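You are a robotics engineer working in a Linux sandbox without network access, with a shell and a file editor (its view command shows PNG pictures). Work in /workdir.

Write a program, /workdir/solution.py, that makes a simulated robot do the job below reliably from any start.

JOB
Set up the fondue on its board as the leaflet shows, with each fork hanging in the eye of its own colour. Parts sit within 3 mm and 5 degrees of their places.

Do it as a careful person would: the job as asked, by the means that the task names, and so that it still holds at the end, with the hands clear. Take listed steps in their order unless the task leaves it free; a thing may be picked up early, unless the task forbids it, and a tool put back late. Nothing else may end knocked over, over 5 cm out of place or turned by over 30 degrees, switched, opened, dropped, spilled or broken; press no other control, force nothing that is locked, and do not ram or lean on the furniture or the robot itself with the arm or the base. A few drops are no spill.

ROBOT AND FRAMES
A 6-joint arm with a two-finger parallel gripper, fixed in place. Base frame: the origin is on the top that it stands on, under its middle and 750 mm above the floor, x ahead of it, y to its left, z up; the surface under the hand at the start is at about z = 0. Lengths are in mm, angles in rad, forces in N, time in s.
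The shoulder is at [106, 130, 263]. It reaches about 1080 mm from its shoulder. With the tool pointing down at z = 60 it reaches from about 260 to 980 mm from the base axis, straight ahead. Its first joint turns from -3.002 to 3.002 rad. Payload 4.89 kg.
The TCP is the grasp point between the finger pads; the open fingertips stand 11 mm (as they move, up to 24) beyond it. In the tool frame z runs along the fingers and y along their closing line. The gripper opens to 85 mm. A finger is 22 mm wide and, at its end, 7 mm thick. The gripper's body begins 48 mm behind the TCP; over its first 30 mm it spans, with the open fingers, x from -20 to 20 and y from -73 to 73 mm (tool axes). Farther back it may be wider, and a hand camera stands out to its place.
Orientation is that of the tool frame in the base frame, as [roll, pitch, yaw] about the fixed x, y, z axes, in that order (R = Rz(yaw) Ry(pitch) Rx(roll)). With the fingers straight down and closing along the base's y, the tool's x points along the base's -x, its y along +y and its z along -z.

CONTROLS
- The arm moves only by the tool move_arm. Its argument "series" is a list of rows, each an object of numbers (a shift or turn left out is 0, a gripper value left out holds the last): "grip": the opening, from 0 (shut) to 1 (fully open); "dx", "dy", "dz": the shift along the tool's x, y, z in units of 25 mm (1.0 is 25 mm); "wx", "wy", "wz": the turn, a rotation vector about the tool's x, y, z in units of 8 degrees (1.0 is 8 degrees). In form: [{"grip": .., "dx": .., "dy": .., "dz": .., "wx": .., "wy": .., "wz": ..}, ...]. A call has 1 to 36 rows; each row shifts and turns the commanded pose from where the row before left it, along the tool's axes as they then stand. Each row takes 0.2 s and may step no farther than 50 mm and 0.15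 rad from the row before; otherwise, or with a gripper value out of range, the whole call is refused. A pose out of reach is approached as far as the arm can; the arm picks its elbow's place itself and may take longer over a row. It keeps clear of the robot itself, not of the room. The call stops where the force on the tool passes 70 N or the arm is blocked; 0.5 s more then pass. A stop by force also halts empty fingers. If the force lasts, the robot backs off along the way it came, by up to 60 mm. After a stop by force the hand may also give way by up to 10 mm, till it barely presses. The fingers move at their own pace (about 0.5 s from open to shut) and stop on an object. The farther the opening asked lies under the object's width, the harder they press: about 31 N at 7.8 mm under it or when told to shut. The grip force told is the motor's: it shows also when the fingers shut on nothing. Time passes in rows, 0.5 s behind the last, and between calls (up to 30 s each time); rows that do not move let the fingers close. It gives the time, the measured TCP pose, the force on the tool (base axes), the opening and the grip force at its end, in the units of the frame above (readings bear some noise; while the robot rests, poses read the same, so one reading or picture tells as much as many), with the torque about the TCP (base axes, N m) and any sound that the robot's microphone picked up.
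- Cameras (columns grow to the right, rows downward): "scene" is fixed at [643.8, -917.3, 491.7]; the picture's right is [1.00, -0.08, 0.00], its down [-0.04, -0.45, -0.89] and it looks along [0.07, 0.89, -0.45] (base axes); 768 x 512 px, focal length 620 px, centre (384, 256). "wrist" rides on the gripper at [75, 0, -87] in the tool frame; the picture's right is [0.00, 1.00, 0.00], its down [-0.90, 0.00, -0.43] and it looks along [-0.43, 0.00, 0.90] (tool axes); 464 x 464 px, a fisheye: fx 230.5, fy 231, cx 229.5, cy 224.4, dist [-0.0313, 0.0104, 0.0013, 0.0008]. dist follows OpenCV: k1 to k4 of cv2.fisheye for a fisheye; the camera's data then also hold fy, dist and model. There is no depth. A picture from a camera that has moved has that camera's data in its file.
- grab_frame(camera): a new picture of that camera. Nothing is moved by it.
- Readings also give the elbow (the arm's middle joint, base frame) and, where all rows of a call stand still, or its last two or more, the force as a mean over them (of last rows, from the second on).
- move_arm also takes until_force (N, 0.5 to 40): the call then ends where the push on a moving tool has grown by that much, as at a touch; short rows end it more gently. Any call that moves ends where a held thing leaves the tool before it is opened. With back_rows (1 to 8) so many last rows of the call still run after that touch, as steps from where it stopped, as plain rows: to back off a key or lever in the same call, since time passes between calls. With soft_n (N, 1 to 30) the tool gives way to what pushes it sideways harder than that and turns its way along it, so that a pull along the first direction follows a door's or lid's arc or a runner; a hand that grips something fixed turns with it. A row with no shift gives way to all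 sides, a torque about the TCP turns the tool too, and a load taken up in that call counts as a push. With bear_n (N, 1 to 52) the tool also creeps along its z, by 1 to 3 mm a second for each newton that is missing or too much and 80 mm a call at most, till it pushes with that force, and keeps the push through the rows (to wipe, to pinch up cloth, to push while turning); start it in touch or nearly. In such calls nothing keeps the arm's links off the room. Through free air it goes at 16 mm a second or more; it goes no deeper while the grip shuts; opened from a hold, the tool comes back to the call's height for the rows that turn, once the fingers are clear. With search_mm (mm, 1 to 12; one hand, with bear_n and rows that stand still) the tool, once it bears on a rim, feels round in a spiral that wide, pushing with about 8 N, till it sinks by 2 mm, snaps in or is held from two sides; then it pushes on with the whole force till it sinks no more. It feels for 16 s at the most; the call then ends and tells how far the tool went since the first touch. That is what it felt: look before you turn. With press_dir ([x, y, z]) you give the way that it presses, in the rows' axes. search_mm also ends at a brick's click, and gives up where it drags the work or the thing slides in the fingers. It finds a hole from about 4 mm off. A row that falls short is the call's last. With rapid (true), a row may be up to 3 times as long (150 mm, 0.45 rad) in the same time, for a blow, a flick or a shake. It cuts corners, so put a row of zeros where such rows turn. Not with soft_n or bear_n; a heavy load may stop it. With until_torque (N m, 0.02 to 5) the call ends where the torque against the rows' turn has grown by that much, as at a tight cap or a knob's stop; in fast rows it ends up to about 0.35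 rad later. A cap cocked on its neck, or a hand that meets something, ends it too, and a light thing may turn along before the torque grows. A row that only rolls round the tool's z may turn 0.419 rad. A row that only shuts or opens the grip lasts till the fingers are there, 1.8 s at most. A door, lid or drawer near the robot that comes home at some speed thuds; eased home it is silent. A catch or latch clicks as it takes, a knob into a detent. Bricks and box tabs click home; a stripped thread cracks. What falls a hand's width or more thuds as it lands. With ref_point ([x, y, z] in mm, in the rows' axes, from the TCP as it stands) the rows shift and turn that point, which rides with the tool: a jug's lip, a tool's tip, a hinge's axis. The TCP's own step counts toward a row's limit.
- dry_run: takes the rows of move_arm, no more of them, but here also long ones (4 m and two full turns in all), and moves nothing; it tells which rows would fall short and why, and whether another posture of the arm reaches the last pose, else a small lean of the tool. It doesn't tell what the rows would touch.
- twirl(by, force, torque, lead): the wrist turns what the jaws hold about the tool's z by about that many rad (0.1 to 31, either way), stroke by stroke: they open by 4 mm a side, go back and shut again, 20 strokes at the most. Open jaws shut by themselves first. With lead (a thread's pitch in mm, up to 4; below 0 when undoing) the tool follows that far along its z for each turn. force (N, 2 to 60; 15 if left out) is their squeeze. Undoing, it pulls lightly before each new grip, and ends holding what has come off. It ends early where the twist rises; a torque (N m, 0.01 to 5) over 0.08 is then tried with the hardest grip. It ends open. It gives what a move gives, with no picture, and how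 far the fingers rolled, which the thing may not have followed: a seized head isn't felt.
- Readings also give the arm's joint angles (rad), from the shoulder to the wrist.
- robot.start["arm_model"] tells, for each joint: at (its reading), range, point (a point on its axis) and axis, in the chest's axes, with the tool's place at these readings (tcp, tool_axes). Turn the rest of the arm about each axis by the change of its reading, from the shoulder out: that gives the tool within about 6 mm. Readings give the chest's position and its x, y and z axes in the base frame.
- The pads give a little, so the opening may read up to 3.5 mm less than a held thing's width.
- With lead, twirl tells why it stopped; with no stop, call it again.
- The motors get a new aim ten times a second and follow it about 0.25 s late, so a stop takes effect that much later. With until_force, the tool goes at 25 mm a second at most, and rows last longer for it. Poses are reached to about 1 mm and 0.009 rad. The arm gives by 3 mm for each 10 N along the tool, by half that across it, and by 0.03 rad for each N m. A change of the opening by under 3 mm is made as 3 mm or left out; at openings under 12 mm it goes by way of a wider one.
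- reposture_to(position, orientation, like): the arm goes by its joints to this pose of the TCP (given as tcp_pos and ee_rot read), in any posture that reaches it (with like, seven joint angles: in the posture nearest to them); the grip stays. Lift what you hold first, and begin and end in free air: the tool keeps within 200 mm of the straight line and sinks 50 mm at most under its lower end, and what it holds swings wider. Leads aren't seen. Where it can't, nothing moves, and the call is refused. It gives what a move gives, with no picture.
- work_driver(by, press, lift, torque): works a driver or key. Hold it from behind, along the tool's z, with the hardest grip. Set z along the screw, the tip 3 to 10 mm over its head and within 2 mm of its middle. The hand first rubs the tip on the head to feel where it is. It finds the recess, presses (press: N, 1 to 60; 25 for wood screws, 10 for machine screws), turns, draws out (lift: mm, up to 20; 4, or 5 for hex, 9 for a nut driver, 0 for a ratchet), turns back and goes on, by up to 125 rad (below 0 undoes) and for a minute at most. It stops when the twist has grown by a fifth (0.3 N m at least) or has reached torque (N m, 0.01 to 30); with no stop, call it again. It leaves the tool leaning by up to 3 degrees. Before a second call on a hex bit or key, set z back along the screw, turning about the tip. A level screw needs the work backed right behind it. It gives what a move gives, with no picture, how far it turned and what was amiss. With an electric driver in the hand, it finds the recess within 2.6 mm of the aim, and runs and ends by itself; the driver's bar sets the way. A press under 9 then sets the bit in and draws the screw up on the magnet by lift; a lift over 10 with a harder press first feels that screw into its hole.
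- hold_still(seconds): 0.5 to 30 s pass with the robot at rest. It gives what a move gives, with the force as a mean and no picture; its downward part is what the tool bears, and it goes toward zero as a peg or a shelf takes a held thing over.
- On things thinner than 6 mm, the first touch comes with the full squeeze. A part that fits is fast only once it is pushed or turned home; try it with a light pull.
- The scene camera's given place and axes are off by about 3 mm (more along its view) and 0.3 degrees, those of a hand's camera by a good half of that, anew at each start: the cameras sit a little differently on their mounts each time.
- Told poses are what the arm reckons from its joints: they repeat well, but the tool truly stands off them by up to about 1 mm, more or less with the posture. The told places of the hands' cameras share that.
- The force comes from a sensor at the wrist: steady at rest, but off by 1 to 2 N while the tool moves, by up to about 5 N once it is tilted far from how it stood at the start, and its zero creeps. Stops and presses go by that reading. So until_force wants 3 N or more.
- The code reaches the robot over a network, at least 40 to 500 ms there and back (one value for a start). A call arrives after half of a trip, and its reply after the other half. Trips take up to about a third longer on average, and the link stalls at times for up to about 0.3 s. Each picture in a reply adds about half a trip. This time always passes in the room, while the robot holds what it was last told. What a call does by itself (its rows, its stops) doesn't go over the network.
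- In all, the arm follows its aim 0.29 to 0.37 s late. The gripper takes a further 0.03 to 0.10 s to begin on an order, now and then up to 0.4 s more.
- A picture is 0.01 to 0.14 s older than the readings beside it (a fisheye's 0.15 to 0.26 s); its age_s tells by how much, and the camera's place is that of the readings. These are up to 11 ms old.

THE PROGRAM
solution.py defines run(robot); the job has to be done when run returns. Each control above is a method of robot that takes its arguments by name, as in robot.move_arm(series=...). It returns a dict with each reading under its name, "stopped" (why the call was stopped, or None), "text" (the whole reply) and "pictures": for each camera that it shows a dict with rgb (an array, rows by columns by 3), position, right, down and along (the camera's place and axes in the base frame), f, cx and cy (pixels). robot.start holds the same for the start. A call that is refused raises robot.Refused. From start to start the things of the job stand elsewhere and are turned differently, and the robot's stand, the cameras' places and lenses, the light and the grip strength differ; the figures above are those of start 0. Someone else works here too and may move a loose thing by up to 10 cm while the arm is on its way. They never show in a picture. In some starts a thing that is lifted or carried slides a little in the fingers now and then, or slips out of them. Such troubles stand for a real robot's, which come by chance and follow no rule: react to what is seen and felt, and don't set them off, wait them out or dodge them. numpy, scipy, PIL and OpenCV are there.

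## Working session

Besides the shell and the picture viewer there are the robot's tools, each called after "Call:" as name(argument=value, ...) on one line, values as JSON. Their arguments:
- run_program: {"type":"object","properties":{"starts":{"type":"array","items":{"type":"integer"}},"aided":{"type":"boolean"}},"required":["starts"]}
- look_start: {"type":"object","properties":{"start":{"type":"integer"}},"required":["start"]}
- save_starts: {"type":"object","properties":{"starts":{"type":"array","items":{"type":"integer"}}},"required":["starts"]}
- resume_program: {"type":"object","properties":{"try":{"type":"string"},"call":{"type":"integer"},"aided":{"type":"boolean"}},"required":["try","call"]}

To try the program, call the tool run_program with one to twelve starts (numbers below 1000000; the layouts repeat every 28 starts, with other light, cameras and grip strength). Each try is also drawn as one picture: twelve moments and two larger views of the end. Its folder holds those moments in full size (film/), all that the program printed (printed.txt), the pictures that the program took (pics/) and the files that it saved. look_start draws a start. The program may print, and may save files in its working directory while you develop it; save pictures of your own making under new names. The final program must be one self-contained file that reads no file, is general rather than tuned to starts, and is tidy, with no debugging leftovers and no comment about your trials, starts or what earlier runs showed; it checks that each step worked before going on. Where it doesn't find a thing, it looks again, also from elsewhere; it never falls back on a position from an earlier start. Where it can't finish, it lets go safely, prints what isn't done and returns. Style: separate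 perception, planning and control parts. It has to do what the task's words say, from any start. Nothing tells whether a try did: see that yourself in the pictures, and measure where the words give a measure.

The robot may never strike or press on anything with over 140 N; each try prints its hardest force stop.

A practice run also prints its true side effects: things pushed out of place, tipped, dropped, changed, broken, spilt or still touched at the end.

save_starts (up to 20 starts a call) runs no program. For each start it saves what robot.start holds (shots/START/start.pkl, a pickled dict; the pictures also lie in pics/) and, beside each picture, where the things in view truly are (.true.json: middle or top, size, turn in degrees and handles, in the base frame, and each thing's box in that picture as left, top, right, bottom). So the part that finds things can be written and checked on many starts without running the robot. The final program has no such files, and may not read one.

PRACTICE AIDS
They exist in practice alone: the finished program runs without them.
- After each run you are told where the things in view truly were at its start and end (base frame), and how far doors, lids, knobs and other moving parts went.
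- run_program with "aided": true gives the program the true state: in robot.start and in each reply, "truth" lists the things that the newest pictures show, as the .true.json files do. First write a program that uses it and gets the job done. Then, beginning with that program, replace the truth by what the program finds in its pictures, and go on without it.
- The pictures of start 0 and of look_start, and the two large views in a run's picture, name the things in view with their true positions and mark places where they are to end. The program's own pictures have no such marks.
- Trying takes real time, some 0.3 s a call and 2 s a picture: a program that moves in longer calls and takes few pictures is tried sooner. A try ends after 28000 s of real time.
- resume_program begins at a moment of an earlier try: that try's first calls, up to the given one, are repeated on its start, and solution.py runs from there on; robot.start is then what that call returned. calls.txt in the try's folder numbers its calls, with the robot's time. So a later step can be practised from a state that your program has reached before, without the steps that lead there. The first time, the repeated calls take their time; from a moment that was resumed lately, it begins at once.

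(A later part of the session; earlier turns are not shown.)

```bash
cd /workdir && cat src/b_set.py src/c1_fit.py
```

```text
# ======================================================================================
# The fondue set: measures, outlines and looks
# ======================================================================================

# Weights of red, green and blue that make a surface stand out from what lies round it.
BRIGHT, DARK = np.array([0.3, 0.4, 0.3]), np.array([-0.3, -0.4, -0.3])
BRASS, WOOD = np.array([0.4, 0.6, -0.3]), np.array([-0.1, -0.3, -0.6])
CUES = {"red": np.array([0.8, -0.4, -0.4]), "yellow": np.array([0.4, 0.4, -0.8]),
        "green": np.array([-0.6, 1.0, -0.4]), "blue": np.array([-0.7, -0.1, 0.8])}
COLOURS = tuple(CUES)

EDGE = np.dtype([("at", float, 3), ("along", float, 3), ("cap", float, 3), ("wall", float, 3), ("cue", float, 3),
                 ("girth", float), ("either", bool), ("contour", bool), ("crease", bool), ("aspect", int)])
END_ON, SIDE_ON = 1, -1  # aspects: from where a thing has to be seen for an edge to count


def edges(count, **values):
    out = np.zeros(count, EDGE)
    for name, value in values.items():
        out[name] = value
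    return out


def rim(radius, z, cue, centre=(0, 0), bore=False, under=False, count=None, **kind):
    """A round edge between a flat face and a wall. The cue is high on the face's side, or on either side.

    A contour counts only where it is seen against the background, a crease only where both faces are seen."""
    count = count or int(np.clip(2.2 * radius, 18, 90))
    out = heading(np.arange(count) * TURN / count)
    return edges(count, at=out * radius + (*centre, z), along=np.cross(Z, out), cap=-Z if under else Z,
                 wall=-out if bore else out, cue=cue, **kind)


def label(radius, low, high, cue):
    """The edges and flanks of a band that runs round a tin."""
    rims = np.concatenate([rim(radius, low, cue, under=True, count=30), rim(radius, high, cue, count=30)])
    rims["cap"], rims["wall"] = rims["wall"].copy(), rims["cap"].copy()
    band = np.concatenate([rims, rod((0, 0, low + 3), (0, 0, high - 3), (radius, radius), cue, 10)])
    band["aspect"] = SIDE_ON
    return band


def border(a, b, cue, count=24):
    """A straight contour edge of a top face that lies to the left of the way from a to b."""
    along = unit(np.subtract(b, a))
    return edges(count, at=np.linspace(a, b, count + 2)[1:-1], along=along, cap=Z, wall=np.cross(along, Z),
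                 cue=cue, contour=True)


def rod(a, b, radii, cue, count=12, either=False):
    """Both flanks of a round rod."""
    return np.concatenate([edges(count, at=np.linspace(a, b, count), along=unit(np.subtract(b, a)), cue=cue,
                                 girth=side * np.linspace(*radii, count), either=either) for side in (-1, 1)])


def ring_of_balls(radius, z, size):
    count = max(1, int(np.ceil(TURN * radius / (1.3 * size))))
    return [(*(radius * heading(a)[:2]), z, size) for a in np.arange(count) * TURN / count]


def corner_balls(xs, ys):
    return np.array([(x, y, 0, 0) for x in xs for y in ys], float)


@dataclass
class Shape:
    """A rigid thing in its own frame, which has z up when the thing is in its place."""
    outline: np.ndarray
    solids: list
    balls: np.ndarray  # (x, y, z, radius); they cover a part, and mark the foot of any other thing
    symmetry: int = 0  # 0 for a round thing, else how many turned poses look the same

    def solids_at(self, T):
        return [solid.placed(T) for solid in self.solids]

    def bottom(self, T):
        return min(solid.bottom() for solid in self.solids_at(T))


BOARD_TOP, TALLEST = 18.0, 270.0
BURNER, SNUFFER_SEAT = np.array([-60.0, 0.0]), np.array([52.0, -50.0])
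LEGS = 58 * heading(np.array([90, 210, 330]) * DEG)[:, :2]
EYES = np.array([(118.0, y, 135.0) for y in (-57, -19, 19, 57)])
HANDLE_TURN = -90 * DEG
LEAFLET_FACE = shift(0, -23.8, 131.2) @ spin(X, 60.25 * DEG)
FORK_HANDLE, FORK_RADIUS, FORK_BLADE, FORK_REST_HEIGHT = 66.0, 7.0, 110.0, 20.0


def brass_ring(centre, outer, inner, z):
    return [rim(outer, z, BRASS, centre), rim(inner, z, BRASS, centre, bore=True)]


def eye_outline(index, colour):
    centre, z = EYES[index, :2], EYES[index, 2] - 1
    return np.concatenate([rim(11.6, z, CUES[colour], centre, contour=True),
                           rim(6.4, z, BRIGHT, centre, bore=True, either=True)])


def printed(*corners):
    """The edge of a picture on the leaflet; the picture lies to the left of the way through these corners."""
    points, normal = carry(LEAFLET_FACE, np.pad(corners, ((0, 0), (0, 1)))), LEAFLET_FACE[:3, 2]
    return np.concatenate([edges(12, at=np.linspace(a, b, 14)[1:-1], along=unit(b - a), cap=normal, cue=DARK,
                                 wall=np.cross(unit(b - a), normal)) for a, b in zip(points, points[1:])])


def board_shape(eye_colours=()):
    corners = [(-150, -90, 14.5), (150, -90, 14.5), (150, 90, 14.5), (-150, 90, 14.5)]
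    outline = [border(corners[i - 1], corners[i], WOOD) for i in range(4)]
    outline += brass_ring(BURNER, 34.1, 31.0, 24) + brass_ring(SNUFFER_SEAT, 26.1, 23.0, 24)
    for leg in LEGS:
        outline += brass_ring(BURNER + leg, 9.7, 6.8, 26)
    outline += [eye_outline(i, colour) for i, colour in enumerate(eye_colours)]
    solids = [Box(ORIGIN, (-149, -89, 0), (149, 89, 13.5))]
    solids += [Tube(shift(*BURNER), 34, 14, 23.5, 31), Tube(shift(*SNUFFER_SEAT), 26, 14, 23.5, 23)]
    solids += [Tube(shift(*(BURNER + leg)), 9.6, 14, 25.5, 6.8) for leg in LEGS]
    solids += [Tube(shift(118, y), 5, 14, 135) for y in (-82, 82)]
    solids += [Tube(shift(*eye[:2]), 11.5, 121, 134, 6.4) for eye in EYES]
    solids += [Box(ORIGIN, (113, y - 8, 123), (123, y + 8, 132)) for y in (-76, -38, 0, 38, 76)]
    return Shape(np.concatenate(outline), solids, corner_balls((-150, 150), (-90, 90)), 1)


def fork_shape(colour):
    """The origin is the handle's shoulder, which comes to rest on the eye; the tines spread along x."""
    cue = CUES[colour]
    outline = [rod((0, 0, 3), (0, 0, 61), (7, 7), cue, 18), rim(7, 0, cue, under=True),
               rim(5, FORK_HANDLE, cue, contour=True),
               rod((0, 0, -3), (0, 0, -11), (4.7, 4.7), BRIGHT, 5, either=True),
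               rod((0, 0, -21), (0, 0, -82), (1.9, 1.9), BRIGHT, 18, either=True),
               rod((0, 0, -91), (0, 0, -103), (3.7, 3.7), BRIGHT, 6, either=True)]
    balls = [(0, 0, z, 8) for z in range(5, 66, 14)] + [(0, 0, -z, 4) for z in range(10, 111, 12)]
    return Shape(np.concatenate(outline), [Tube(ORIGIN, 7, 0, FORK_HANDLE), Tube(ORIGIN, 0.8, -FORK_BLADE, 0)],
                 np.array(balls, float), 1)


SHAPES = {
    "burner cup": Shape(
        np.concatenate([rim(29, 24, BRIGHT, either=True), rim(25.7, 24, BRIGHT, bore=True),
                        rim(25.7, 2.7, BRIGHT)]),
        [Tube(ORIGIN, 29, 0, 24, 25.7)], np.array(ring_of_balls(17, 12, 14))),
    "fuel tin": Shape(
        np.concatenate([rim(20, 40, CUES["blue"]), label(23.4, 4, 34.5, CUES["blue"]),
                        rim(23.5, 40, BRIGHT, either=True, aspect=END_ON),
                        rim(22.3, 0, DARK, under=True, contour=True, aspect=END_ON)]),
        [Tube(ORIGIN, 22.3, 0, 40), Tube(ORIGIN, 23.5, 34, 40)],
        np.array(ring_of_balls(11, 12, 14) + ring_of_balls(11, 28, 14))),
    "flame ring": Shape(
        np.concatenate([rim(27.3, 15.7, CUES["yellow"], contour=True), rim(10.5, 16, BRASS, bore=True),
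                        rim(27.3, 15.7, BRIGHT, crease=True), rim(28.3, 0, WOOD, under=True, contour=True)]),
        [Tube(ORIGIN, 27.5, 0, 15.7, 10.8)], np.array(ring_of_balls(19, 8, 10))),
    "snuffer": Shape(
        np.concatenate([rim(8.7, 30, DARK, count=38, contour=True),
                        rim(8.7, 18, DARK, under=True, count=38, contour=True),
                        rod((0, 0, 19), (0, 0, 28), (8.8, 8.8), DARK, 5), rim(20.3, 8, BRIGHT, either=True),
                        rim(20.3, 0, BRIGHT, under=True, contour=True, either=True)]),
        [Tube(ORIGIN, 20.3, 0, 8), Tube(ORIGIN, 8.7, 17, 30)], np.array(ring_of_balls(13, 7, 9) + [(0, 0, 22, 11)])),
    "iron stand": Shape(
        np.concatenate([rim(64, 85.5, DARK, contour=True), rim(46, 85.5, DARK, bore=True, contour=True),
                        rim(64, 74.5, DARK, under=True, contour=True),
                        rim(46, 74.5, DARK, bore=True, under=True, contour=True)]
                       + [rod((*leg, 6), (*leg, 70), (4, 4), DARK) for leg in LEGS]),
        [Tube(ORIGIN, 64, 74.5, 85.5, 46)] + [Tube(shift(*leg), 4, 0, 75) for leg in LEGS],
        np.array(ring_of_balls(55, 80, 11) + [(*leg, z, 6) for leg in LEGS for z in range(5, 75, 12)]), 3),
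    "fondue pot": Shape(
        np.concatenate([rim(70, 71.5, CUES["red"], contour=True), rim(65, 71.5, CUES["red"], bore=True),
                        rod((78, 0, 56), (124, 0, 60), (8.6, 11.3), CUES["red"], 16)]),
        [Tube(ORIGIN, 70, 20, 71.5, 65), Tube(ORIGIN, 62, 0, 20),
         Tube(shift(z=58) @ spin(Y, 90 * DEG), 10.5, 70, 131)],
        np.array(ring_of_balls(52, 55, 19) + ring_of_balls(45, 22, 22) + [(x, 0, 58, 13) for x in (82, 100, 119)]), 1),
    "pot lid": Shape(
        np.concatenate([rim(70.8, 9.5, CUES["red"]), rim(12.5, 38, -CUES["red"] + DARK, contour=True),
                        rim(12.5, 27, -CUES["red"] + DARK, under=True, contour=True)]),
        [Tube(ORIGIN, 70.8, 0, 9.5), Tube(ORIGIN, 12.5, 27, 38), Tube(ORIGIN, 6, 10, 27)],
        np.array(ring_of_balls(63, 8, 9) + ring_of_balls(35, 12, 12) + [(0, 0, 28, 14)])),
    **{f"{colour} fork": fork_shape(colour) for colour in COLOURS},
    "fork rest": Shape(edges(0), [Box(ORIGIN, (-63, -72, 0), (107, 72, 5))]
                       + [Box(shift(x), (-5, -72, 0), (5, 72, 24)) for x in (-42, 55)],
                       corner_balls((-63, 107), (-72, 72))),
    "leaflet": Shape(
        np.concatenate([printed((54, -122.5), (147.3, -122.5), (147.3, -66.7), (54, -66.7), (54, -122.5)),
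                        printed((-166.6, 95.3), (-199.5, 70.6), (-132.9, 45.5), (-104.3, 67.3)),
                        printed((-130.5, -95.2), (-151.3, -109.1), (-82.1, -134.8), (-52.8, -113.4)),
                        printed((-100, 37.2), (98.3, 37.6)), printed((102.2, 68.5), (169, 43.5), (196.5, 64.9))]),
        [Box(LEAFLET_FACE, (-211, -151, -5), (211, 152, 0)), Box(ORIGIN, (-210, -90, 0), (210, 97, 3)),
         Box(ORIGIN, (-115, 14, 0), (115, 97, 180))],
        corner_balls((-210, 210), (-96, 96)), 1),
}
BOARD = "fondue board"
FORKS = [f"{colour} fork" for colour in COLOURS]
STACK = ["burner cup", "fuel tin", "flame ring", "iron stand", "fondue pot", "pot lid"]
KEYED = ["iron stand", "fondue pot"]  # parts whose turn matters; held by the wall, they may turn in the fingers


def lying(x, y, z, direction):
    """The pose of a fork that lies with its shoulder here and its tines toward direction."""
    return flat(x, y, z, direction - 90 * DEG) @ spin(X, 90 * DEG)


# ======================================================================================
# Perception: pictures, and the fit of an outline to their edges
# ======================================================================================

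def hand_solids(tool, gap):
    """What the hand hides from its own camera."""
    tip, half = fingertip(gap), gap / 2
    solids = [Box(tool, (-40, -75, -200), (22, 75, 0.2 * gap - 51))]
    for frame in (tool, tool @ spin(Z, np.pi)):
        solids += [Box(frame, (-12.5, half - 1, tip - 44), (12.5, half + 10, tip + 1.5)),
                   Box(frame, (-20, half - 3, tip - 60), (20, half + 26, tip - 33))]
    return solids


def ramp(value, low, high):
    return np.clip((value - low) / (high - low), 0, 1)


def surface_looks(rgb):
    hue, saturation, value = cv2.split(cv2.cvtColor(cv2.GaussianBlur(rgb, (0, 0), 0.6), cv2.COLOR_RGB2HSV))
    value = value / np.percentile(value, 85)

    def tint(middle, width, vivid):
        return ramp(np.abs(wrap(hue - middle, 360)), width + 4, width - 3) * ramp(saturation, vivid / 2.5, vivid)

    return {"red": tint(-3, 13, 0.3), "yellow": tint(55, 18, 0.3), "green": tint(125, 30, 0.3),
            "blue": tint(214, 22, 0.4), "wood": tint(24, 12, 0.22),
            "dark": ramp(value, 0.8, 0.5), "grey": ramp(saturation, 0.4, 0.15),
            "pale": ramp(value, 0.4, 0.65) * ramp(saturation, 0.35, 0.15)}


class View:
    """One picture with its camera. The mount is the correction of the camera's told place."""

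    def __init__(self, picture, tool, gap, mount):
        self.told = pose(picture["position"], Rotation.from_matrix(
            np.column_stack([picture["right"], picture["down"], picture["along"]])).as_matrix())
        self.lens = {key: picture.get(key) for key in ("f", "fy", "cx", "cy", "dist")}
        self.tool, self.gap, self.mount = tool, gap, mount
        self.hand = hand_solids(tool, gap)
        rgb = np.asarray(picture["rgb"], np.float32)
        self.rgb = np.minimum(rgb * self.white_balance(rgb), 255)
        soft = cv2.GaussianBlur(self.rgb, (0, 0), 0.5)
        self.looks = {}
        self.slopes = [cv2.Scharr(soft, cv2.CV_32F, *order, scale=1 / 32) for order in ((1, 0), (0, 1))]

    @staticmethod
    def white_balance(rgb):
        """Gains that make the pale table grey."""
        pixels = rgb[::3, ::3].reshape(-1, 3)
        high, low = pixels.max(1), pixels.min(1)
        pale = pixels[(high < 250) & (high > 130) & (low > 0.66 * high)]
        if len(pale) < 100:
            return np.ones(3, np.float32)
        white = np.median(pale / pale.mean(1, keepdims=True), 0)
        return (white.max() / white).astype(np.float32)

    @property
    def camera(self):
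        return self.told @ self.mount

    def project(self, points):
        p, lens = carry(inverse(self.camera), points), self.lens
        r = np.hypot(p[..., 0], p[..., 1]) + 1e-9
        t = np.arctan2(r, p[..., 2])
        k = lens["dist"]
        bent = t * (1 + t ** 2 * (k[0] + t ** 2 * (k[1] + t ** 2 * (k[2] + t ** 2 * k[3])))) / r
        return np.stack([lens["f"] * bent * p[..., 0] + lens["cx"], lens["fy"] * bent * p[..., 1] + lens["cy"]], -1)

    def inside(self, pixels):
        return np.linalg.norm(pixels - (self.lens["cx"], self.lens["cy"]), axis=-1) < 0.93 * self.lens["f"]

    def sees(self, points, solids=()):
        seen = self.inside(self.project(points))
        for solid in [*self.hand, *solids]:
            if seen.any():
                seen &= ~solid.hides(points, self.camera[:3, 3])
        return seen

    @staticmethod
    def sample(image, pixels):
        pixels = np.asarray(pixels, np.float32)
        return cv2.remap(image, pixels[..., 0], pixels[..., 1], cv2.INTER_LINEAR)

    def look(self, name):
        """How much each pixel looks like this kind of surface, from 0 to 1; "free" is what the hand doesn't hide."""
        if not self.looks:
            self.looks = surface_looks(self.rgb)
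            rows, columns = np.mgrid[:self.rgb.shape[0]:4, :self.rgb.shape[1]:4] + 1.5
            x, y = (columns - self.lens["cx"]) / self.lens["f"], (rows - self.lens["cy"]) / self.lens["fy"]
            t = np.hypot(x, y)
            t_true = t * (1 - self.lens["dist"][0] * t ** 2)
            rays = np.stack([x * np.sin(t_true) / t, y * np.sin(t_true) / t, np.cos(t_true)], -1)
            free = self.sees(carry(self.camera, 400 * rays.reshape(-1, 3))).reshape(t.shape).astype(np.float32)
            self.looks["free"] = cv2.resize(cv2.erode(free, np.ones((3, 3))), self.rgb.shape[1::-1])
        return self.looks[name]

    def look_at(self, name, points):
        return self.sample(self.look(name), self.project(points)[None])[0]


class Trace:
    """The visible part of a shape's outline in one view."""

    def __init__(self, view, shape, T, others=()):
        self.view, e = view, shape.outline
        points = carry(T, e["at"])
        along, cap, wall = (e[key] @ T[:3, :3].T for key in ("along", "cap", "wall"))
        sight = unit(view.camera[:3, 3] - points)
        flank = np.cross(along, sight)
        is_rod = e["girth"] != 0
        points = points + unit(flank) * e["girth"][:, None]
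        cap_seen, wall_seen = np.sum(cap * sight, 1) > 0, np.sum(wall * sight, 1) > 0
        outward = np.where(is_rod[:, None], flank * e["girth"][:, None], np.where(cap_seen[:, None], wall, cap))
        keep = is_rod | np.where(cap_seen & wall_seen, ~e["contour"], (cap_seen | wall_seen) & ~e["crease"])
        keep &= (np.linalg.norm(flank, axis=1) > 0.25) & (e["aspect"] * (np.abs(sight @ T[:3, 2]) - 0.68) >= 0)
        keep &= view.sees(points + 0.7 * sight, [*shape.solids_at(T), *others])
        self.edges, self.points = e[keep], points[keep]
        self.pixels = view.project(self.points)
        tangent = unit(view.project(self.points + 0.1 * along[keep]) - self.pixels)
        normal = tangent[:, ::-1] * (1, -1)
        away = view.project(self.points + 0.1 * unit(outward[keep])) - self.pixels
        self.normals = normal * np.sign(np.sum(normal * away, 1))[:, None]

    def __len__(self):
        return len(self.points)

    def across(self, offsets):
        """For each point, the pixels at these offsets along its normal."""
        return self.pixels[:, None] + np.asarray(offsets)[None, :, None] * self.normals[:, None]

    def contrast(self, at):
        """The cue's fall across each edge point, if it were at these pixels, in levels per pixel."""
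        dx, dy = (np.einsum("nkc,nc->nk", View.sample(s, at), self.edges["cue"]) for s in self.view.slopes)
        across = -(dx * self.normals[:, :1] + dy * self.normals[:, 1:])
        sideways = np.abs(dx * self.normals[:, 1:] - dy * self.normals[:, :1])
        return np.where(self.edges["either"][:, None], np.abs(across), across) - 0.5 * sideways

    def match(self, reach):
        """For each point, the offset of the best edge within reach and a weight for it."""
        offsets = np.arange(-reach - 1, reach + 1.01, 0.5)
        c = self.contrast(self.across(offsets))
        c = (c[:, :-2] + 2 * c[:, 1:-1] + c[:, 2:]) / 4
        offsets, rows = offsets[1:-1], np.arange(len(c))
        peak = (c[:, 1:-1] >= c[:, :-2]) & (c[:, 1:-1] >= c[:, 2:]) & (c[:, 1:-1] > 1.5)
        merit = peak * np.sqrt(np.abs(c[:, 1:-1])) * np.exp(-0.5 * (offsets[1:-1] / reach) ** 2)
        k = merit.argmax(1) + 1
        before, best, after = c[rows, k - 1], c[rows, k], c[rows, k + 1]
        fine = np.clip(0.25 * (before - after) / (before - 2 * best + after - 1e-6), -0.25, 0.25)
        return offsets[k] + fine, peak.any(1) * best ** 2 / (best ** 2 + 25)

    def motion(self, frame):
        """How each point moves along its normal, in pixels, as it is shifted and turned in this frame."""
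        pull = np.stack([np.sum((self.view.project(self.points + 0.1 * axis) - self.pixels) * self.normals, 1)
                         for axis in np.eye(3)], 1) / 0.1
        return np.hstack([pull @ frame[:3, :3], np.cross(self.points - frame[:3, 3], pull) @ frame[:3, :3]])


@dataclass
class Fit:
    pose: np.ndarray
    support: float  # the share of the visible outline that lies on edges
    points: int

    @property
    def merit(self):
        return self.support * self.points / (self.points + 15)


def best_first(fits):
    return sorted(fits, key=lambda fit: -fit.merit)


CLEAR, SURE, LIKELY = 0.6, 0.42, 0.28  # merits of a fit
EDGE_NOISE = 0.9  # px; wide, since neighbouring points err together
# How far a fit may shift and turn a thing.
ON_TABLE = np.array([20, 20, 0.15, 0.001, 0.001, 0.3])
NUDGED = np.array([3, 3, 0.15, 0.001, 0.001, 0.03])
SWUNG = np.array([0.3, 0.3, 2, 0.001, 0.001, 0.05])
ASKEW = np.array([10, 10, 6, 0.15, 0.15, 0.2])


def robust(offsets, weights, reach):
    return weights / (1 + (offsets / (0.25 + 0.2 * reach)) ** 2) / EDGE_NOISE ** 2


def likeness(views, shape, T, others=()):
    """A quick measure, 0 to 1, of how well the outline lies on edges at this pose."""
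    traces = [t for t in (Trace(view, shape, T, others) for view in views) if len(t)]
    c = [np.maximum(t.contrast(t.across([-1, 0, 1])).max(1), 0) for t in traces]
    return sum(np.sum(each / (each + 6)) for each in c) / (sum(map(len, traces)) + 8)


def best_turned(views, shape, T, others, trust=0.0):
    """The pose turned about its axis so that the rods (legs or handle) lie best on edges; trust favours no turn."""
    rods, period = replace(shape, outline=shape.outline[shape.outline["girth"] != 0]), TURN / shape.symmetry

    def score(turn):
        bias = 1 + trust * np.exp(-(turn / (5 * DEG)) ** 2)
        return bias * (0.1 + likeness(views, rods, T @ spin(Z, turn), others))

    return T @ spin(Z, max(np.arange(-period / 2, period / 2, 2.5 * DEG), key=score))


def slide_onto_edges(views, shape, T, others):
    """The best of the level shifts of a pose by a few millimetres, as a rough fit."""
    shifts = np.array([(x, y, 0) for x, y in product(np.linspace(-9, 9, 13), repeat=2)])
    traces = [t for t in (Trace(view, shape, T, others) for view in views) if len(t)]
    c = [np.maximum(t.contrast(t.view.project(t.points[:, None] + shifts)), 0) for t in traces]
    hits, count = sum((np.sum(each / (each + 6), 0) for each in c), np.zeros(len(shifts))), sum(map(len, traces))
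    return Fit(moved(T, shifts[hits.argmax()]), hits.max() / max(count, 1), count)


def fit_pose(views, shape, guess, freedom=ON_TABLE, frame=None, others=(), reaches=(4, 3, 2, 1.5, 1.5, 1.5)):
    """Pulls the outline onto the edges. Freedom is the spread of the guess along and about the frame's axes."""
    frame = flat(*guess[:3, 3]) if frame is None else frame
    if not shape.symmetry and abs(guess[2, 2]) > 0.8:
        freedom = freedom * (1, 1, 1, 1, 1, 0.001)
    delta = np.zeros(6)

    def current():
        return frame @ step(delta) @ inverse(frame) @ guess

    for reach in reaches:
        H, g = np.diag(freedom ** -2.0), -delta * freedom ** -2.0
        for view in views:
            trace = Trace(view, shape, current(), others)
            if len(trace):
                offsets, weights = trace.match(reach)
                J = trace.motion(moved(frame, frame[:3, :3] @ delta[:3]))
                Jw = J.T * robust(offsets, weights, reach)
                H, g = H + Jw @ J, g + Jw @ offsets
        delta += np.linalg.solve(H, g)
    matches = [t.match(1.5) for t in (Trace(view, shape, current(), others) for view in views) if len(t)]
    count = sum(len(offsets) for offsets, _ in matches)
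    hits = sum(np.sum((np.abs(offsets) < 0.9) * weights) for offsets, weights in matches)
    return Fit(current(), hits / max(count, 1), count)


def calibrate(views, shape, guess, others=()):
    """Finds the camera's mount together with the pose of a thing on the table; the views share the mount."""
    mount, mount_error, T = views[0].mount, difference(ORIGIN, views[0].mount), guess
    spread = np.r_[ON_TABLE, 2.0, 2.0, 2.5, 0.004, 0.004, 0.004, np.full(3 * len(views), 0.35)]
    sways = np.zeros((len(views), 3))
    for reach in (4, 3, 3, 2, 2, 1.5, 1.5, 1.5):
        H = np.diag(spread ** -2.0)
        g = -np.r_[0, 0, T[2, 3] - guess[2, 3], 0, 0, 0, mount_error, sways.ravel()] * spread ** -2.0
        frame = flat(*T[:3, 3])
        for i, view in enumerate(views):
            trace = Trace(view, shape, moved(T, sways[i]), others)
            if len(trace):
                offsets, weights = trace.match(reach)
                J = np.zeros((len(trace), len(spread)))
                J[:, :6], J[:, 6:12] = trace.motion(frame), -trace.motion(view.camera)
                J[:, 12 + 3 * i:15 + 3 * i] = J[:, :3]
                Jw = J.T * robust(offsets, weights, reach)
                H, g = H + Jw @ J, g + Jw @ offsets
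        delta = np.linalg.solve(H, g)
        T = frame @ step(delta[:6] * (1, 1, 1, 0, 0, 1)) @ inverse(frame) @ T
        mount_error += delta[6:12]
        sways += delta[12:].reshape(-1, 3)
        mount[:] = step(mount_error)
    return T


def pooled_support(view, world, names):
    """The share of these things' visible outlines that lies on edges, and the count of their points."""
    traces = [Trace(view, world.shapes[name], world.poses[name], world.solids(name)) for name in names]
    hits = [(np.abs(offsets) < 1.6) * weights for offsets, weights in (t.match(2) for t in traces if len(t))]
    count = sum(map(len, hits))
    return sum(map(np.sum, hits)) / max(count, 1), count


def best_fit(views, shape, guess, **options):
    """The best of the fits that begin at and round a guess."""
    starts = [guess] + [moved(guess, 3 * way) for way in (X, -X, Y, -Y)]
    return best_first(fit_pose(views, shape, start, **options) for start in starts)[0]
```

```bash
cd /workdir && cat dev.py; echo ======; cat harn.py; echo ======; cat off.py; echo ======; sed -n 1,130p src/e2_grasp.py
```

```text
import pickle, time, traceback
np.set_printoptions(precision=2, suppress=True, linewidth=170)
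LOG, EVENTS, JOB, SENDS = [], [], [], []
def dev_look(self):
    self.rest(0.5)
    reply = self.robot.grab_frame(camera="wrist"); picture = reply["pictures"]["wrist"]
    j = JOB[0] if JOB else None; ld = j and j.pilot.load
    LOG.append(dict(pic=picture, tool=self.pose, gap=self.gap, mount=self.mount.copy(), clock=self.reading['clock'], truth=reply.get('truth'), force=self.force,
                    world=dict(j.world.poses) if j else None, held=ld and ld.name, in_hand=ld and ld.in_hand, seated=j and list(j.world.seated)))
    v = View(picture, self.pose, self.gap, self.mount); v.index = len(LOG) - 1
    return v
Arm.look = dev_look
def dev_save(extra=None): pickle.dump((LOG, extra), open('views.pkl', 'wb')); open('events.txt', 'w').write('\n'.join(EVENTS) + '\n'); open('sends.txt', 'w').write('\n'.join(SENDS) + '\n')
def ev(text): EVENTS.append(f"{len(LOG)-1} {JOB[0].arm.reading['clock']:.0f}s {text}" if JOB else text)
def truth_poses(things):
    out = {}; forks = iter(('green', 'red', 'blue', 'yellow'))
    for t in things:
        n, c, y = t['name'], np.array(t['centre'], float), t['yaw'] * DEG
        if n == 'fondue fork':
            d = y + 90 * DEG; p = c - 22 * heading(d); out[next(forks) + ' fork'] = lying(p[0], p[1], 20, d)
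        elif n == 'fondue pot':
            p = c - 30.5 * heading(y - 90 * DEG); out[n] = flat(p[0], p[1], 0, y - 90 * DEG)
        else: out[n] = flat(c[0], c[1], 0, y)
    return out
def truth_world(things):
    w = World(); P = truth_poses(things); w.eye_colours = ['red', 'yellow', 'green', 'blue']
    w.shapes[BOARD] = board_shape(w.eye_colours); w.poses = P; w.place_fork_rest()
    w.outline_table()
    return w
MID={'burner cup':(0,0,12),'fuel tin':(0,0,20),'flame ring':(0,0,8),'snuffer':(0,0,15.5),'iron stand':(0,0,43),'fondue pot':(30.5,0,36),'pot lid':(0,0,19.5),**{f:(0,0,-22) for f in FORKS},BOARD:(0,0,67.5),'leaflet':(0,0,133)}
def versus(name,T,truth=None):
    m=carry(T,MID[name]); c=[t for t in (truth or (LOG and LOG[-1]['truth']) or []) if t['name']==('fondue fork' if name in FORKS else name)]
    if not c: return ''
    t=min(c,key=lambda t:np.linalg.norm(np.array(t['centre'])-m))
    e=np.array(t['centre'])-m
    return f" err {e[0]:.1f},{e[1]:.1f},{e[2]:.1f} tilt {t['tilt']}"
def short(x):
    if isinstance(x,str): return x
    if isinstance(x,(bool,np.bool_)): return str(bool(x))
    if isinstance(x,float): return f'{x:.1f}'
    if isinstance(x,Fit): return f'{x.support:.2f}/{x.points}'
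    if isinstance(x,Transfer): return f'{x.name} cost {x.cost:.1f} lean {np.arccos(min(1,-(x.source@x.hold.entry)[2,2]))/DEG:.0f} w {x.hold.width} '+('seat' if x.spot is None else f'spot {x.spot[:2,3]}')
    return ''
def traced(cls,fn):
    f=getattr(cls,fn)
    def g(self,*a,**k):
        j=JOB[0] if JOB else None; ld=j and j.pilot.load; before=ld and ld.in_hand; t0=time.process_time()
        r=f(self,*a,**k)
        if not j: return r
        n=a[0] if a and isinstance(a[0],str) else ld.name if ld else None
        if fn=='board_is_there': n=BOARD
        T=r.pose if isinstance(r,Fit) else j.world.poses.get(n)
        extra=''
        if fn=='fit_in_seat' and r.merit>0.45: return r
        if fn=='board_is_there': extra=' %.2f/%d'%pooled_support(a[0],j.world,[BOARD,*j.world.seated])
        dt=time.process_time()-t0
        ev(f"{fn} {n or ''} {short(r)}{extra}{versus(n,T) if T is not None else ''}"+(f' cpu {dt:.0f}' if dt>8 else ''))
        return r
    setattr(cls,fn,g)
for fn in ('approach','lower','is_home','recover','move_leaflet'): traced(Job,fn)
for fn in ('identify','measure','search','board_is_there','fit_in_seat','inspect'): traced(Scout,fn)
_can=Arm.can_follow
def dev_can(self,poses):
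    r=_can(self,poses)
    if not r: ev('DRY RUN refused')
    return r
Arm.can_follow=dev_can
_route=Pilot.route
def dev_route(self,*a):
    r=_route(self,*a)
    if r is None: ev('no route')
    return r
Pilot.route=dev_route
_send=Arm.send
def dev_send(self,rows,**o):
    want=self.pose
    for w in rows: want=want@step(np.array([w.get(k,0) for k in ('dx','dy','dz','wx','wy','wz')])*np.r_[[25]*3,[8*DEG]*3])
    r=_send(self,rows,**o); d=difference(want,self.pose)
    SENDS.append(f"{len(LOG)-1} {self.reading['clock']:.1f} n{len(rows)} p{self.pose[:3,3].round(1)} off{(self.pose-want)[:3,3].round(1)} {np.linalg.norm(d[3:])/DEG:.1f} f{self.force.round(1)} t{self.reading['wrist_torque']} gap {self.gap} {self.reading['finger_force']} {r or ''}")
    if r and 'until_force' not in o or r and 'left' in r: ev(f'STOP {r} at {self.pose[:3,3]} f {self.force}')
    return r
Arm.send=dev_send
NOTES=[]
def note(t):
    j=JOB[0]; text=f"{(j.remaining()+['end'])[0]}: {str(t)[:60]}"; ev('TROUBLE '+text+f' doubts {j.world.doubts}'); NOTES.append(f'{len(LOG)-1} {text}')
def _tinit(self,*a): Exception.__init__(self,*a); JOB and note(self)
Trouble.__init__=_tinit
_give=Job.give_up
def dev_give(self): print(traceback.format_exc()[-700:]); _give(self)
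Job.give_up=dev_give
_look=Scout.look
def dev_slook(self):
    b=set(self.world.doubts); v=_look(self)
    for n in self.world.doubts-b: ev('DOUBT '+n+versus(n,self.world.poses[n])); NOTES.append(f'{len(LOG)-1} ?{n}')
    return v
Scout.look=dev_slook
_home=Job.is_home
def dev_home(self,target,short):
    r=_home(self,target,short)
    if not r or short>4 and self.pilot.load.name not in FORKS: NOTES.append(f'{len(LOG)-1} {self.pilot.load.name} short {short:.0f} {r}')
    return r
Job.is_home=dev_home
_init=Job.__init__
def dev_init(self,robot): _init(self,robot); JOB.append(self)
Job.__init__=dev_init
_run=run
def run(robot):
    try: _run(robot)
    except Exception: print(traceback.format_exc()[-900:])
    finally: dev_save(); print(' | '.join(NOTES)[:900])
======

def run(robot):
    robot.start.setdefault("arm_model", {'at': [-0.33632, 0.2159, 0.0, 1.65213, 1.86872, 1.57132, -0.33667], 'range': [[-2.96706, 2.96706], [-1.65806, 1.95477], [0.0, 0.0], [0.03491, 2.86234], [-1.15192, 4.76475], [-2.96706, 2.96706], [-3.05433, 3.05433]], 'point': [[60.0, 0.0, 0.0], [105.5, 130.3, 0.0], [105.5, 130.3, 0.0], [148.3, -23.5, 415.2], [502.1, -147.2, 300.3], [544.0, -27.3, 300.3], [638.5, -60.3, 200.4]], 'axis': [[0.0, 0.0, 1.0], [0.33, 0.944, 0.0], [0.0, 0.0, 0.0], [0.33, 0.944, 0.0], [-0.33, -0.944, 0.0], [-0.944, 0.33, -0.0007], [0.0005, -0.0006, -1.0]], 'slides': [False, False, False, False, False, False, False], 'tcp': [638.5, -60.4, 58.4], 'tool_axes': [[-1.0, -0.0004, -0.0005], [-0.0004, 1.0, -0.0006], [0.0005, -0.0006, -1.0]]})
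    job = Job(robot); w = job.world
    w.poses = {k: np.array(v) for k, v in {'fondue board': [[-0.97943, 0.2018, 0.0, 643.63615], [-0.2018, -0.97943, 0.0, -195.72371], [0.0, 0.0, 1.0, 0.0171], [0.0, 0.0, 0.0, 1.0]], 'burner cup': [[-0.97943, 0.2018, 0.0, 702.40177], [-0.2018, -0.97943, 0.0, -183.61575], [0.0, 0.0, 1.0, 18.0171], [0.0, 0.0, 0.0, 1.0]], 'fuel tin': [[-0.97943, 0.2018, 0.0, 702.40177], [-0.2018, -0.97943, 0.0, -183.61575], [0.0, 0.0, 1.0, 22.0171], [0.0, 0.0, 0.0, 1.0]], 'flame ring': [[-0.97943, 0.2018, 0.0, 702.40177], [-0.2018, -0.97943, 0.0, -183.61575], [0.0, 0.0, 1.0, 50.0171], [0.0, 0.0, 0.0, 1.0]], 'snuffer': [[-0.97943, 0.2018, 0.0, 582.61599], [-0.2018, -0.97943, 0.0, -157.24593], [0.0, 0.0, 1.0, 18.0171], [0.0, 0.0, 0.0, 1.0]], 'iron stand': [[-0.97943, 0.2018, 0.0, 702.40177], [-0.2018, -0.97943, 0.0, -183.61575], [0.0, 0.0, 1.0, 18.0171], [0.0, 0.0, 0.0, 1.0]], 'fondue pot': [[-0.99985, 0.01745, 0.0, 982.49535], [-0.01745, -0.99985, 0.0, -154.4677], [0.0, 0.0, 1.0, 0.0], [0.0, 0.0, 0.0, 1.0]], 'pot lid': [[0.99255, -0.12187, 0.0, 384.0], [0.12187, 0.99255, 0.0, -137.0], [0.0, 0.0, 1.0, 0.0], [0.0, 0.0, 0.0, 1.0]], 'green fork': [[0.10453, 0.0, -0.99452, 262.12052], [-0.99452, 0.0, -0.10453, -368.29963], [0.0, 1.0, 0.0, 20.0], [0.0, 0.0, 0.0, 1.0]], 'red fork': [[0.10453, 0.0, -0.99452, 258.12052], [-0.99452, 0.0, -0.10453, -333.29963], [0.0, 1.0, 0.0, 20.0], [0.0, 0.0, 0.0, 1.0]], 'blue fork': [[0.10453, 0.0, -0.99452, 255.12052], [-0.99452, 0.0, -0.10453, -297.29963], [0.0, 1.0, 0.0, 20.0], [0.0, 0.0, 0.0, 1.0]], 'yellow fork': [[0.10453, 0.0, -0.99452, 251.12052], [-0.99452, 0.0, -0.10453, -261.29963], [0.0, 1.0, 0.0, 20.0], [0.0, 0.0, 0.0, 1.0]], 'leaflet': [[0.98481, 0.17365, 0.0, 763.0], [-0.17365, 0.98481, 0.0, 142.0], [0.0, 0.0, 1.0, 0.0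], [0.0, 0.0, 0.0, 1.0]], 'fork rest': [[0.99452, -0.10453, 0.0, 256.62052], [0.10453, 0.99452, 0.0, -315.04963], [0.0, 0.0, 1.0, 0.0], [0.0, 0.0, 0.0, 1.0]]}.items()}
    w.eye_colours = ['red', 'yellow', 'green', 'blue']; w.shapes[BOARD] = board_shape(w.eye_colours)
    job.arm.mount[:] = np.array([[0.9999879740564535, -0.003231245203165417, 0.0036892813537191646, 0.22098126125395673], [0.003223646846111709, 0.9999926746594117, 0.0020636687059337254, -1.5978867215735602], [-0.0036959225480836925, -0.002051750948170033, 0.9999910651973674, -1.4453772524299018], [0.0, 0.0, 0.0, 1.0]]); w.outline_table(); w.seated = list(PARTS)[:5]
    w.poses["fondue pot"] = flat(790, -130, 130); w.doubts.add("fondue pot"); job.shaken = True
    job.scout.survey = job.free_hand
    try: job.assemble(); print("done")
    except Exception as e: print(traceback.format_exc()[-900:])
    finally: dev_save(); print(' | '.join(NOTES)[:900])
======
"""Views rebuilt from the pics folder of a run that kept no log."""
from ov import *
import glob,os,json
def pics(d):
    F=sorted(glob.glob(f'/workdir/runs/{d}/pics/*_wrist.png'),key=lambda f:int(os.path.basename(f).split('_')[0]))
    mount=np.eye(4)
    def view(i,gap=85):
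        p=json.load(open(F[i][:-3]+'json')); p['rgb']=cv2.imread(F[i])[...,::-1].copy()
        told=pose(p['position'],np.column_stack([p['right'],p['down'],p['along']]))
        v=View(p,told@spin(Z,-np.pi/2)@inverse(CAMERA_IN_TOOL),gap,mount); return v
    return view,len(F),mount
======


# ======================================================================================
# Planning: holds and transfers
# ======================================================================================

PAD_HALF_WIDTH, BACK_OFF, LIFT = 11.0, 85.0, 30.0
DETOUR_PRICE = 1.5


@dataclass
class Hold:
    tool: np.ndarray  # the tool's pose in the part's frame
    width: float  # of what the fingers close on
    play: float  # how much wider than that they open
    cost: float
    seats: bool = True  # False if it only serves to bring the part to a free spot
    tip_up: np.ndarray = field(default_factory=ORIGIN.copy)  # undoes how the part tips as the fingers close on it
    release: np.ndarray = field(default_factory=ORIGIN.copy)  # how the part is tilted when it is let go

    @property
    def entry(self):
        """The tool's pose in the part's frame before the fingers close."""
        return self.tip_up @ self.tool


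def pad_corners(width):
    return np.array([(x * PAD_HALF_WIDTH, y * (width / 2 + 7), fingertip(width)) for x in (-1, 1) for y in (-1, 1)])


def pinch(width, lean):
    """The pose of a tool whose pads reach down to z = 0 and close on the z axis."""
    T = hand_down(0, lean) @ shift(0.7 * PAD_HALF_WIDTH * np.clip(lean / (30 * DEG), -1, 1), 0, -fingertip(width))
    return moved(T, -Z * carry(T, pad_corners(width))[:, 2].min())


def far_cup_holds():
    """At the end of the arm's reach, slanted fingers take the cup by its near wall and tip it up."""
    pivot = shift(27.3, 0, 18.5)
    return [Hold(flat(25.8, 0, 13.8, side * 90 * DEG) @ pinch(6, 0), 6, 17, 1 + 0.05 * slant,
                 tip_up=pivot @ spin(Y, slant * DEG) @ inverse(pivot) @ shift(0.5, 0, -1.8))
            for side in (-1, 1) for slant in (15, 22, 28, 33, 38)]


def fork_holds():
    """To be hung, a fork is held from behind, with its tines before the camera. To be laid elsewhere, any way."""
    def hold(ahead, depth, yaw, lean, width, cost, seats):
        tool = inverse(lying(0, 0, 0, 0)) @ flat(ahead, 0, -depth, yaw) @ pinch(width, lean * DEG)
        return Hold(tool, width, 29 - width, cost, seats)

    found = [hold(-20, depth, np.pi, lean, 14, 0.03 * abs(lean - 42) + 0.2 * (9 - depth), True)
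             for lean in (25, 35, 45) for depth in (9, 4.5)]
    places = (-18, 14, 0), (30, 3.5, 0.5), (-55, 14, 2.5), (70, 3.5, 3)
    sides = (0, 0), (np.pi, 1.5)
    return found + [hold(ahead, 4.5, yaw, lean, width, cost + extra, False)
                    for (ahead, width, cost), (yaw, extra), lean in product(places, sides, (0, 15, 25, 35, 45))]


def righting_holds(name):
    """A toppled part is swung up about the fingers' closing line, and drops onto its foot from a small tilt.

    A part that lies upside down is first put on its side."""
    radius, width, height = PARTS[name].radius, TOPPLING[name].width, TOPPLING[name].height
    swings = [*product((30, 45, 60, 75), (0,) if radius else (0, 15, 30)), *product((120, 135, 150), (90,))]
    return [Hold(shift(x, 0, height) @ spin(X, -lean * DEG) @ hand_down(side * 90 * DEG)
                 @ shift(z=reach - fingertip(width)), width, 24, 0.03 * tilt + 0.15 * (9 - reach), False,
                 release=tilted(name, tilt))
            for (lean, tilt), x, side, reach in product(swings, {radius, -radius}, (-1, 1), (9, 4, -1))]


def holds(name, T):
    part = PARTS[name]
    if name in FORKS:
        return fork_holds()
    if is_toppled(name, T):
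        return righting_holds(name)
    if not part.radius:
        found = [Hold(shift(z=part.height) @ pinch(part.width, lean * DEG), part.width, 22, 0.04 * abs(lean))
                 for lean in (0, 15, -15, 25, -25, 32, 38, 45)]
        return found + far_cup_holds() if name == "burner cup" else found
    if SHAPES[name].symmetry == 3:
        places = [(0.0, angle) for angle in (0, 30, 60)]
    else:
        places = [(0.8 * abs(np.sin(angle * DEG)), angle) for angle in range(60, 301, 30)]
    return [Hold(spin(Z, angle * DEG) @ flat(part.radius, 0, part.height, side * 90 * DEG)
                 @ pinch(part.width, lean * DEG), part.width, 28, cost + 0.06 * abs(lean))
            for cost, angle in places for side in (-1, 1) for lean in (0, 15, -15)]


def like_poses(name, T, on_table=False):
    """The poses in which the part looks the same as at T, or, on the table, takes up the same room."""
    symmetry = SHAPES[name].symmetry
    count = 60 if name in FORKS or not symmetry or (on_table and symmetry > 1) else symmetry
    return np.array([T @ spin(Z, k * TURN / count) for k in range(count)])


def stance_costs(clearance, tools, hold, rise):
    """For each tool pose, the posture and what it costs to come and go along the tool's axis and from above."""
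    kin, above = clearance.kin, tools.copy()
    above[:, 2, 3] += rise
    stations = [tools, tools @ shift(z=-BACK_OFF / 2), tools @ shift(z=-BACK_OFF), (tools + above) / 2, above]
    q = np.array([kin.solve(T) for T in stations])
    slack = kin.slack(q).min(0)
    corners = np.vstack([pad_corners(hold.width), pad_corners(hold.width + hold.play)])
    lowest = (tools[:, 2, :3] @ corners.T).min(1) + tools[:, 2, 3]
    usable = (slack > JOINT_SLACK) & (lowest > 1) & (np.nan_to_num(np.abs(q - q[0])).max((0, 2)) < 1.0)
    spare = np.full(len(tools), -1.0)
    if usable.any():
        spare[usable] = clearance(q[:, usable].reshape(-1, 6), hold.width + hold.play).reshape(len(q), -1).min(0)
    cost = 2.0 * ramp(spare, 12, 0) + 1.5 * ramp(slack, 0.3, 0) + 0.1 * np.abs(q[0, :, 5])
    return q[0], np.where(spare >= 0, cost, np.inf)


@dataclass
class Transfer:
    cost: float
    name: str
    hold: Hold
    source: np.ndarray
    spot: np.ndarray | None  # a free spot on the table, or None for the part's seat


def target_costs(kin, world, name, hold, spot):
    """The poses in which the part can be let go in its seat or at a spot, with the arm's postures and their costs."""
    place = world.seat(name) if spot is None else spot
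    targets = like_poses(name, place, spot is not None) @ hold.release
    clearance = Clearance(kin, world.with_poses({name: place}).solids(), grasping=True)
    puts = targets @ hold.tool
    q, cost = stance_costs(clearance, puts, hold, PARTS[name].hover if spot is None else LIFT)
    return targets, q, cost + 6 * np.abs(puts[:, 2, 1])
```

```bash
cd /workdir && cat src/c0_world.py; sed -n 372,408p runs/028_start1015/calls.txt; ls runs | sed 's/_start.*//' | uniq -c | tail -30; ls runs/026_start1000 runs/021* | head -40
```

```text
@dataclass
class Part:
    """Where a part goes and how it is taken."""
    seat: np.ndarray  # its pose on the board
    entry: float  # how far it sinks from first meeting its seat
    hover: float  # the height over its seat at which it is brought in
    width: float = 0.0  # of what the fingers close on
    height: float = 0.0  # of the pads' lowest corner over the part's foot
    radius: float = 0.0  # of the hold from the part's axis, where it is taken by its wall


PARTS = {
    "burner cup": Part(flat(*BURNER, 18), 7, 45, 58, 11),
    "fuel tin": Part(flat(*BURNER, 22), 20, 55, 48, 25),
    "flame ring": Part(flat(*BURNER, 50), 12, 48, 57, 3),
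    "snuffer": Part(flat(*SNUFFER_SEAT, 18), 7, 45, 18, 15),
    "iron stand": Part(flat(*BURNER, 18), 9, 85, 19.4, 66, 54.3),
    "fondue pot": Part(flat(*BURNER, 97, HANDLE_TURN), 7, 45, 6, 44, 67),
    "pot lid": Part(flat(*BURNER, 162.5), 7, 42, 25.5, 23),
    **{fork: Part(ORIGIN, FORK_BLADE, FORK_BLADE + 28) for fork in FORKS},
}


@dataclass
class Toppling:
    """How a part may come to rest after a fall, and where it is then taken."""
    tilts: tuple  # about its x axis, in degrees
    width: float
    height: float  # of the hold, in the part's frame


TOPPLING = {"fuel tin": Toppling((90,), 46.5, 19), "snuffer": Toppling((118,), 40.6, 4),
            "iron stand": Toppling((40, 67, 180), 19.4, 80)}  # at 40 degrees, two legs jam in their sockets


def tilted(name, tilt):
    """The pose of a part that touches the table at the origin, tilted by so many degrees about its x axis."""
    T, shape = spin(X, tilt * DEG), SHAPES[name]
    x, y, _ = carry(T, shape.balls[:, :3]).mean(0)
    return moved(T, (-x, -y, -shape.bottom(T)))


def is_toppled(name, T):
    return name in TOPPLING and lean_of(T) > 30 * DEG


def misfit(name, A, B):
    """How far apart two poses of a part are, at its foot or its middle, and the greater of the angles that matter."""
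    shape = SHAPES[name]
    points = np.array([(0, 0, 0), (shape.balls.min(0) + shape.balls.max(0))[:3] / 2])
    angle = np.arccos(np.clip(A[:3, 2] @ B[:3, 2], -1, 1))
    if name in KEYED:
        angle = max(angle, abs(wrap(difference(A, B)[5], TURN / shape.symmetry)))
    return np.linalg.norm(carry(A, points) - carry(B, points), axis=1).max(), angle


def is_askew(name, T):
    """Whether a part stands or lies otherwise than flat."""
    return abs(T[2, 2]) > np.sin(4 * DEG) if name in FORKS else lean_of(T) > 3 * DEG


class World:
    """Where things are believed to be."""

    def __init__(self):
        self.shapes = {**SHAPES, BOARD: board_shape()}
        self.poses, self.eye_colours, self.seated = {}, [], []
        self.doubts = set()  # things that may not be where they are believed to be
        self.unseen = []  # solids that stand for room that hasn't been searched yet
        self.table = None

    def solids(self, *without):
        return [solid for name, T in self.poses.items() if name not in without
                for solid in self.shapes[name].solids_at(T)]

    def whereabouts(self, name):
        """The room in which a thing may be if it has been moved."""
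        radius, top = {BOARD: (300, 205), "leaflet": (320, TALLEST), "iron stand": (190, 125)}.get(name, (170, 90))
        return Tube(shift(*self.poses[name][:2, 3]), radius, 0, top)

    def hazards(self, *without):
        return self.unseen + [self.whereabouts(name) for name in self.doubts - set(without) if name in self.poses]

    def seat(self, name):
        if name in FORKS:
            return self.poses[BOARD] @ pose(EYES[self.eye_colours.index(name.split()[0])])
        return self.poses[BOARD] @ PARTS[name].seat

    def is_over_board(self, point, margin=10.0):
        solids = self.shapes[BOARD].solids_at(self.poses[BOARD]) if BOARD in self.poses else []
        return nearest(solids, point * (1, 1, 0)) < margin

    def forks_on_rest(self):
        return [name for name in FORKS if name in self.poses and abs(self.poses[name][2, 3] - FORK_REST_HEIGHT) < 2
                and abs(self.poses[name][2, 2]) < 0.03]

    def relocate(self, name, T):
        """Notes a thing's new pose; what stands on the board or lies on the fork rest goes along."""
        riders = self.seated if name == BOARD and name in self.poses else []
        if name in self.forks_on_rest() and abs(T[2, 3] - FORK_REST_HEIGHT) < 2 and "fork rest" in self.poses:
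            if np.linalg.norm(T[:3, 3] - self.poses[name][:3, 3]) > 10:
                riders = ["fork rest", *self.forks_on_rest()]
        self.poses.update({rider: T @ inverse(self.poses[name]) @ self.poses[rider] for rider in riders})
        self.poses[name] = T

    def with_poses(self, changes):
        """A copy in which some things stand elsewhere, or are gone (None)."""
        other = copy(self)
        other.poses = {name: T for name, T in {**self.poses, **changes}.items() if T is not None}
        return other

    def place_fork_rest(self):
        forks = np.array([self.poses[name] for name in self.forks_on_rest()])
        if len(forks):
            (x, y, _), tines = forks[:, :3, 3].mean(0), -forks[:, :3, 2].sum(0)
            self.poses["fork rest"] = flat(x, y, 0, np.arctan2(tines[1], tines[0]))

    def outline_table(self):
        """The table reaches at least as far as the things that stand on it."""
        feet = [circle(100)]
        for name, T in self.poses.items():
            feet.append(carry(T, self.shapes[name].balls[:, :3])[:, :2])
        self.table = ConvexHull(np.vstack(feet)).equations

    def depth_on_table(self, points):
        return -(points[..., :2] @ self.table[:, :2].T + self.table[:, 2]).max(-1)
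372 666.5 s hold_still
373 666.7 s grab_frame
374 669.7 s move_arm
375 670.9 s hold_still
376 671.1 s grab_frame
377 674.4 s move_arm
378 675.7 s move_arm
379 677.4 s move_arm
380 679.3 s move_arm
381 680.6 s hold_still
382 683.6 s dry_run
383 691.9 s move_arm
384 693.0 s move_arm
385 694.2 s hold_still
386 694.4 s grab_frame
387 695.9 s move_arm
388 698.4 s move_arm
389 699.7 s move_arm
390 701.5 s move_arm
391 702.9 s hold_still
392 704.5 s move_arm
393 706.0 s move_arm
394 707.5 s move_arm
395 708.8 s move_arm
396 710.1 s move_arm
397 711.4 s move_arm
398 717.8 s move_arm
399 719.1 s hold_still
400 720.8 s move_arm
401 723.0 s move_arm
402 724.2 s hold_still
403 724.5 s grab_frame
404 724.9 s dry_run
405 729.2 s move_arm
406 730.4 s hold_still
407 730.6 s grab_frame
408 731.2 s dry_run
      1 002
      1 004
      1 005
      1 006
      2 007
      8 008
      1 009
      1 010
      6 011
      1 012
      3 013
      4 014
      4 015
      8 016
      8 017
     10 018
      3 019
      2 020
      3 021
      8 022
      8 023
      8 024
     10 025
     10 026
      1 027
     10 028
runs/021_start89:
calls.txt
events.txt
film
film.png
pics
printed.txt
sends.txt
solution.py
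views.pkl

runs/021_start92:
calls.txt
events.txt
film
film.png
pics
printed.txt
sends.txt
solution.py
views.pkl

runs/021_start95:
calls.txt
events.txt
film
film.png
pics
printed.txt
sends.txt
solution.py
views.pkl

runs/026_start1000:
calls.txt
film
film.png
pics
printed.txt
solution.py
```

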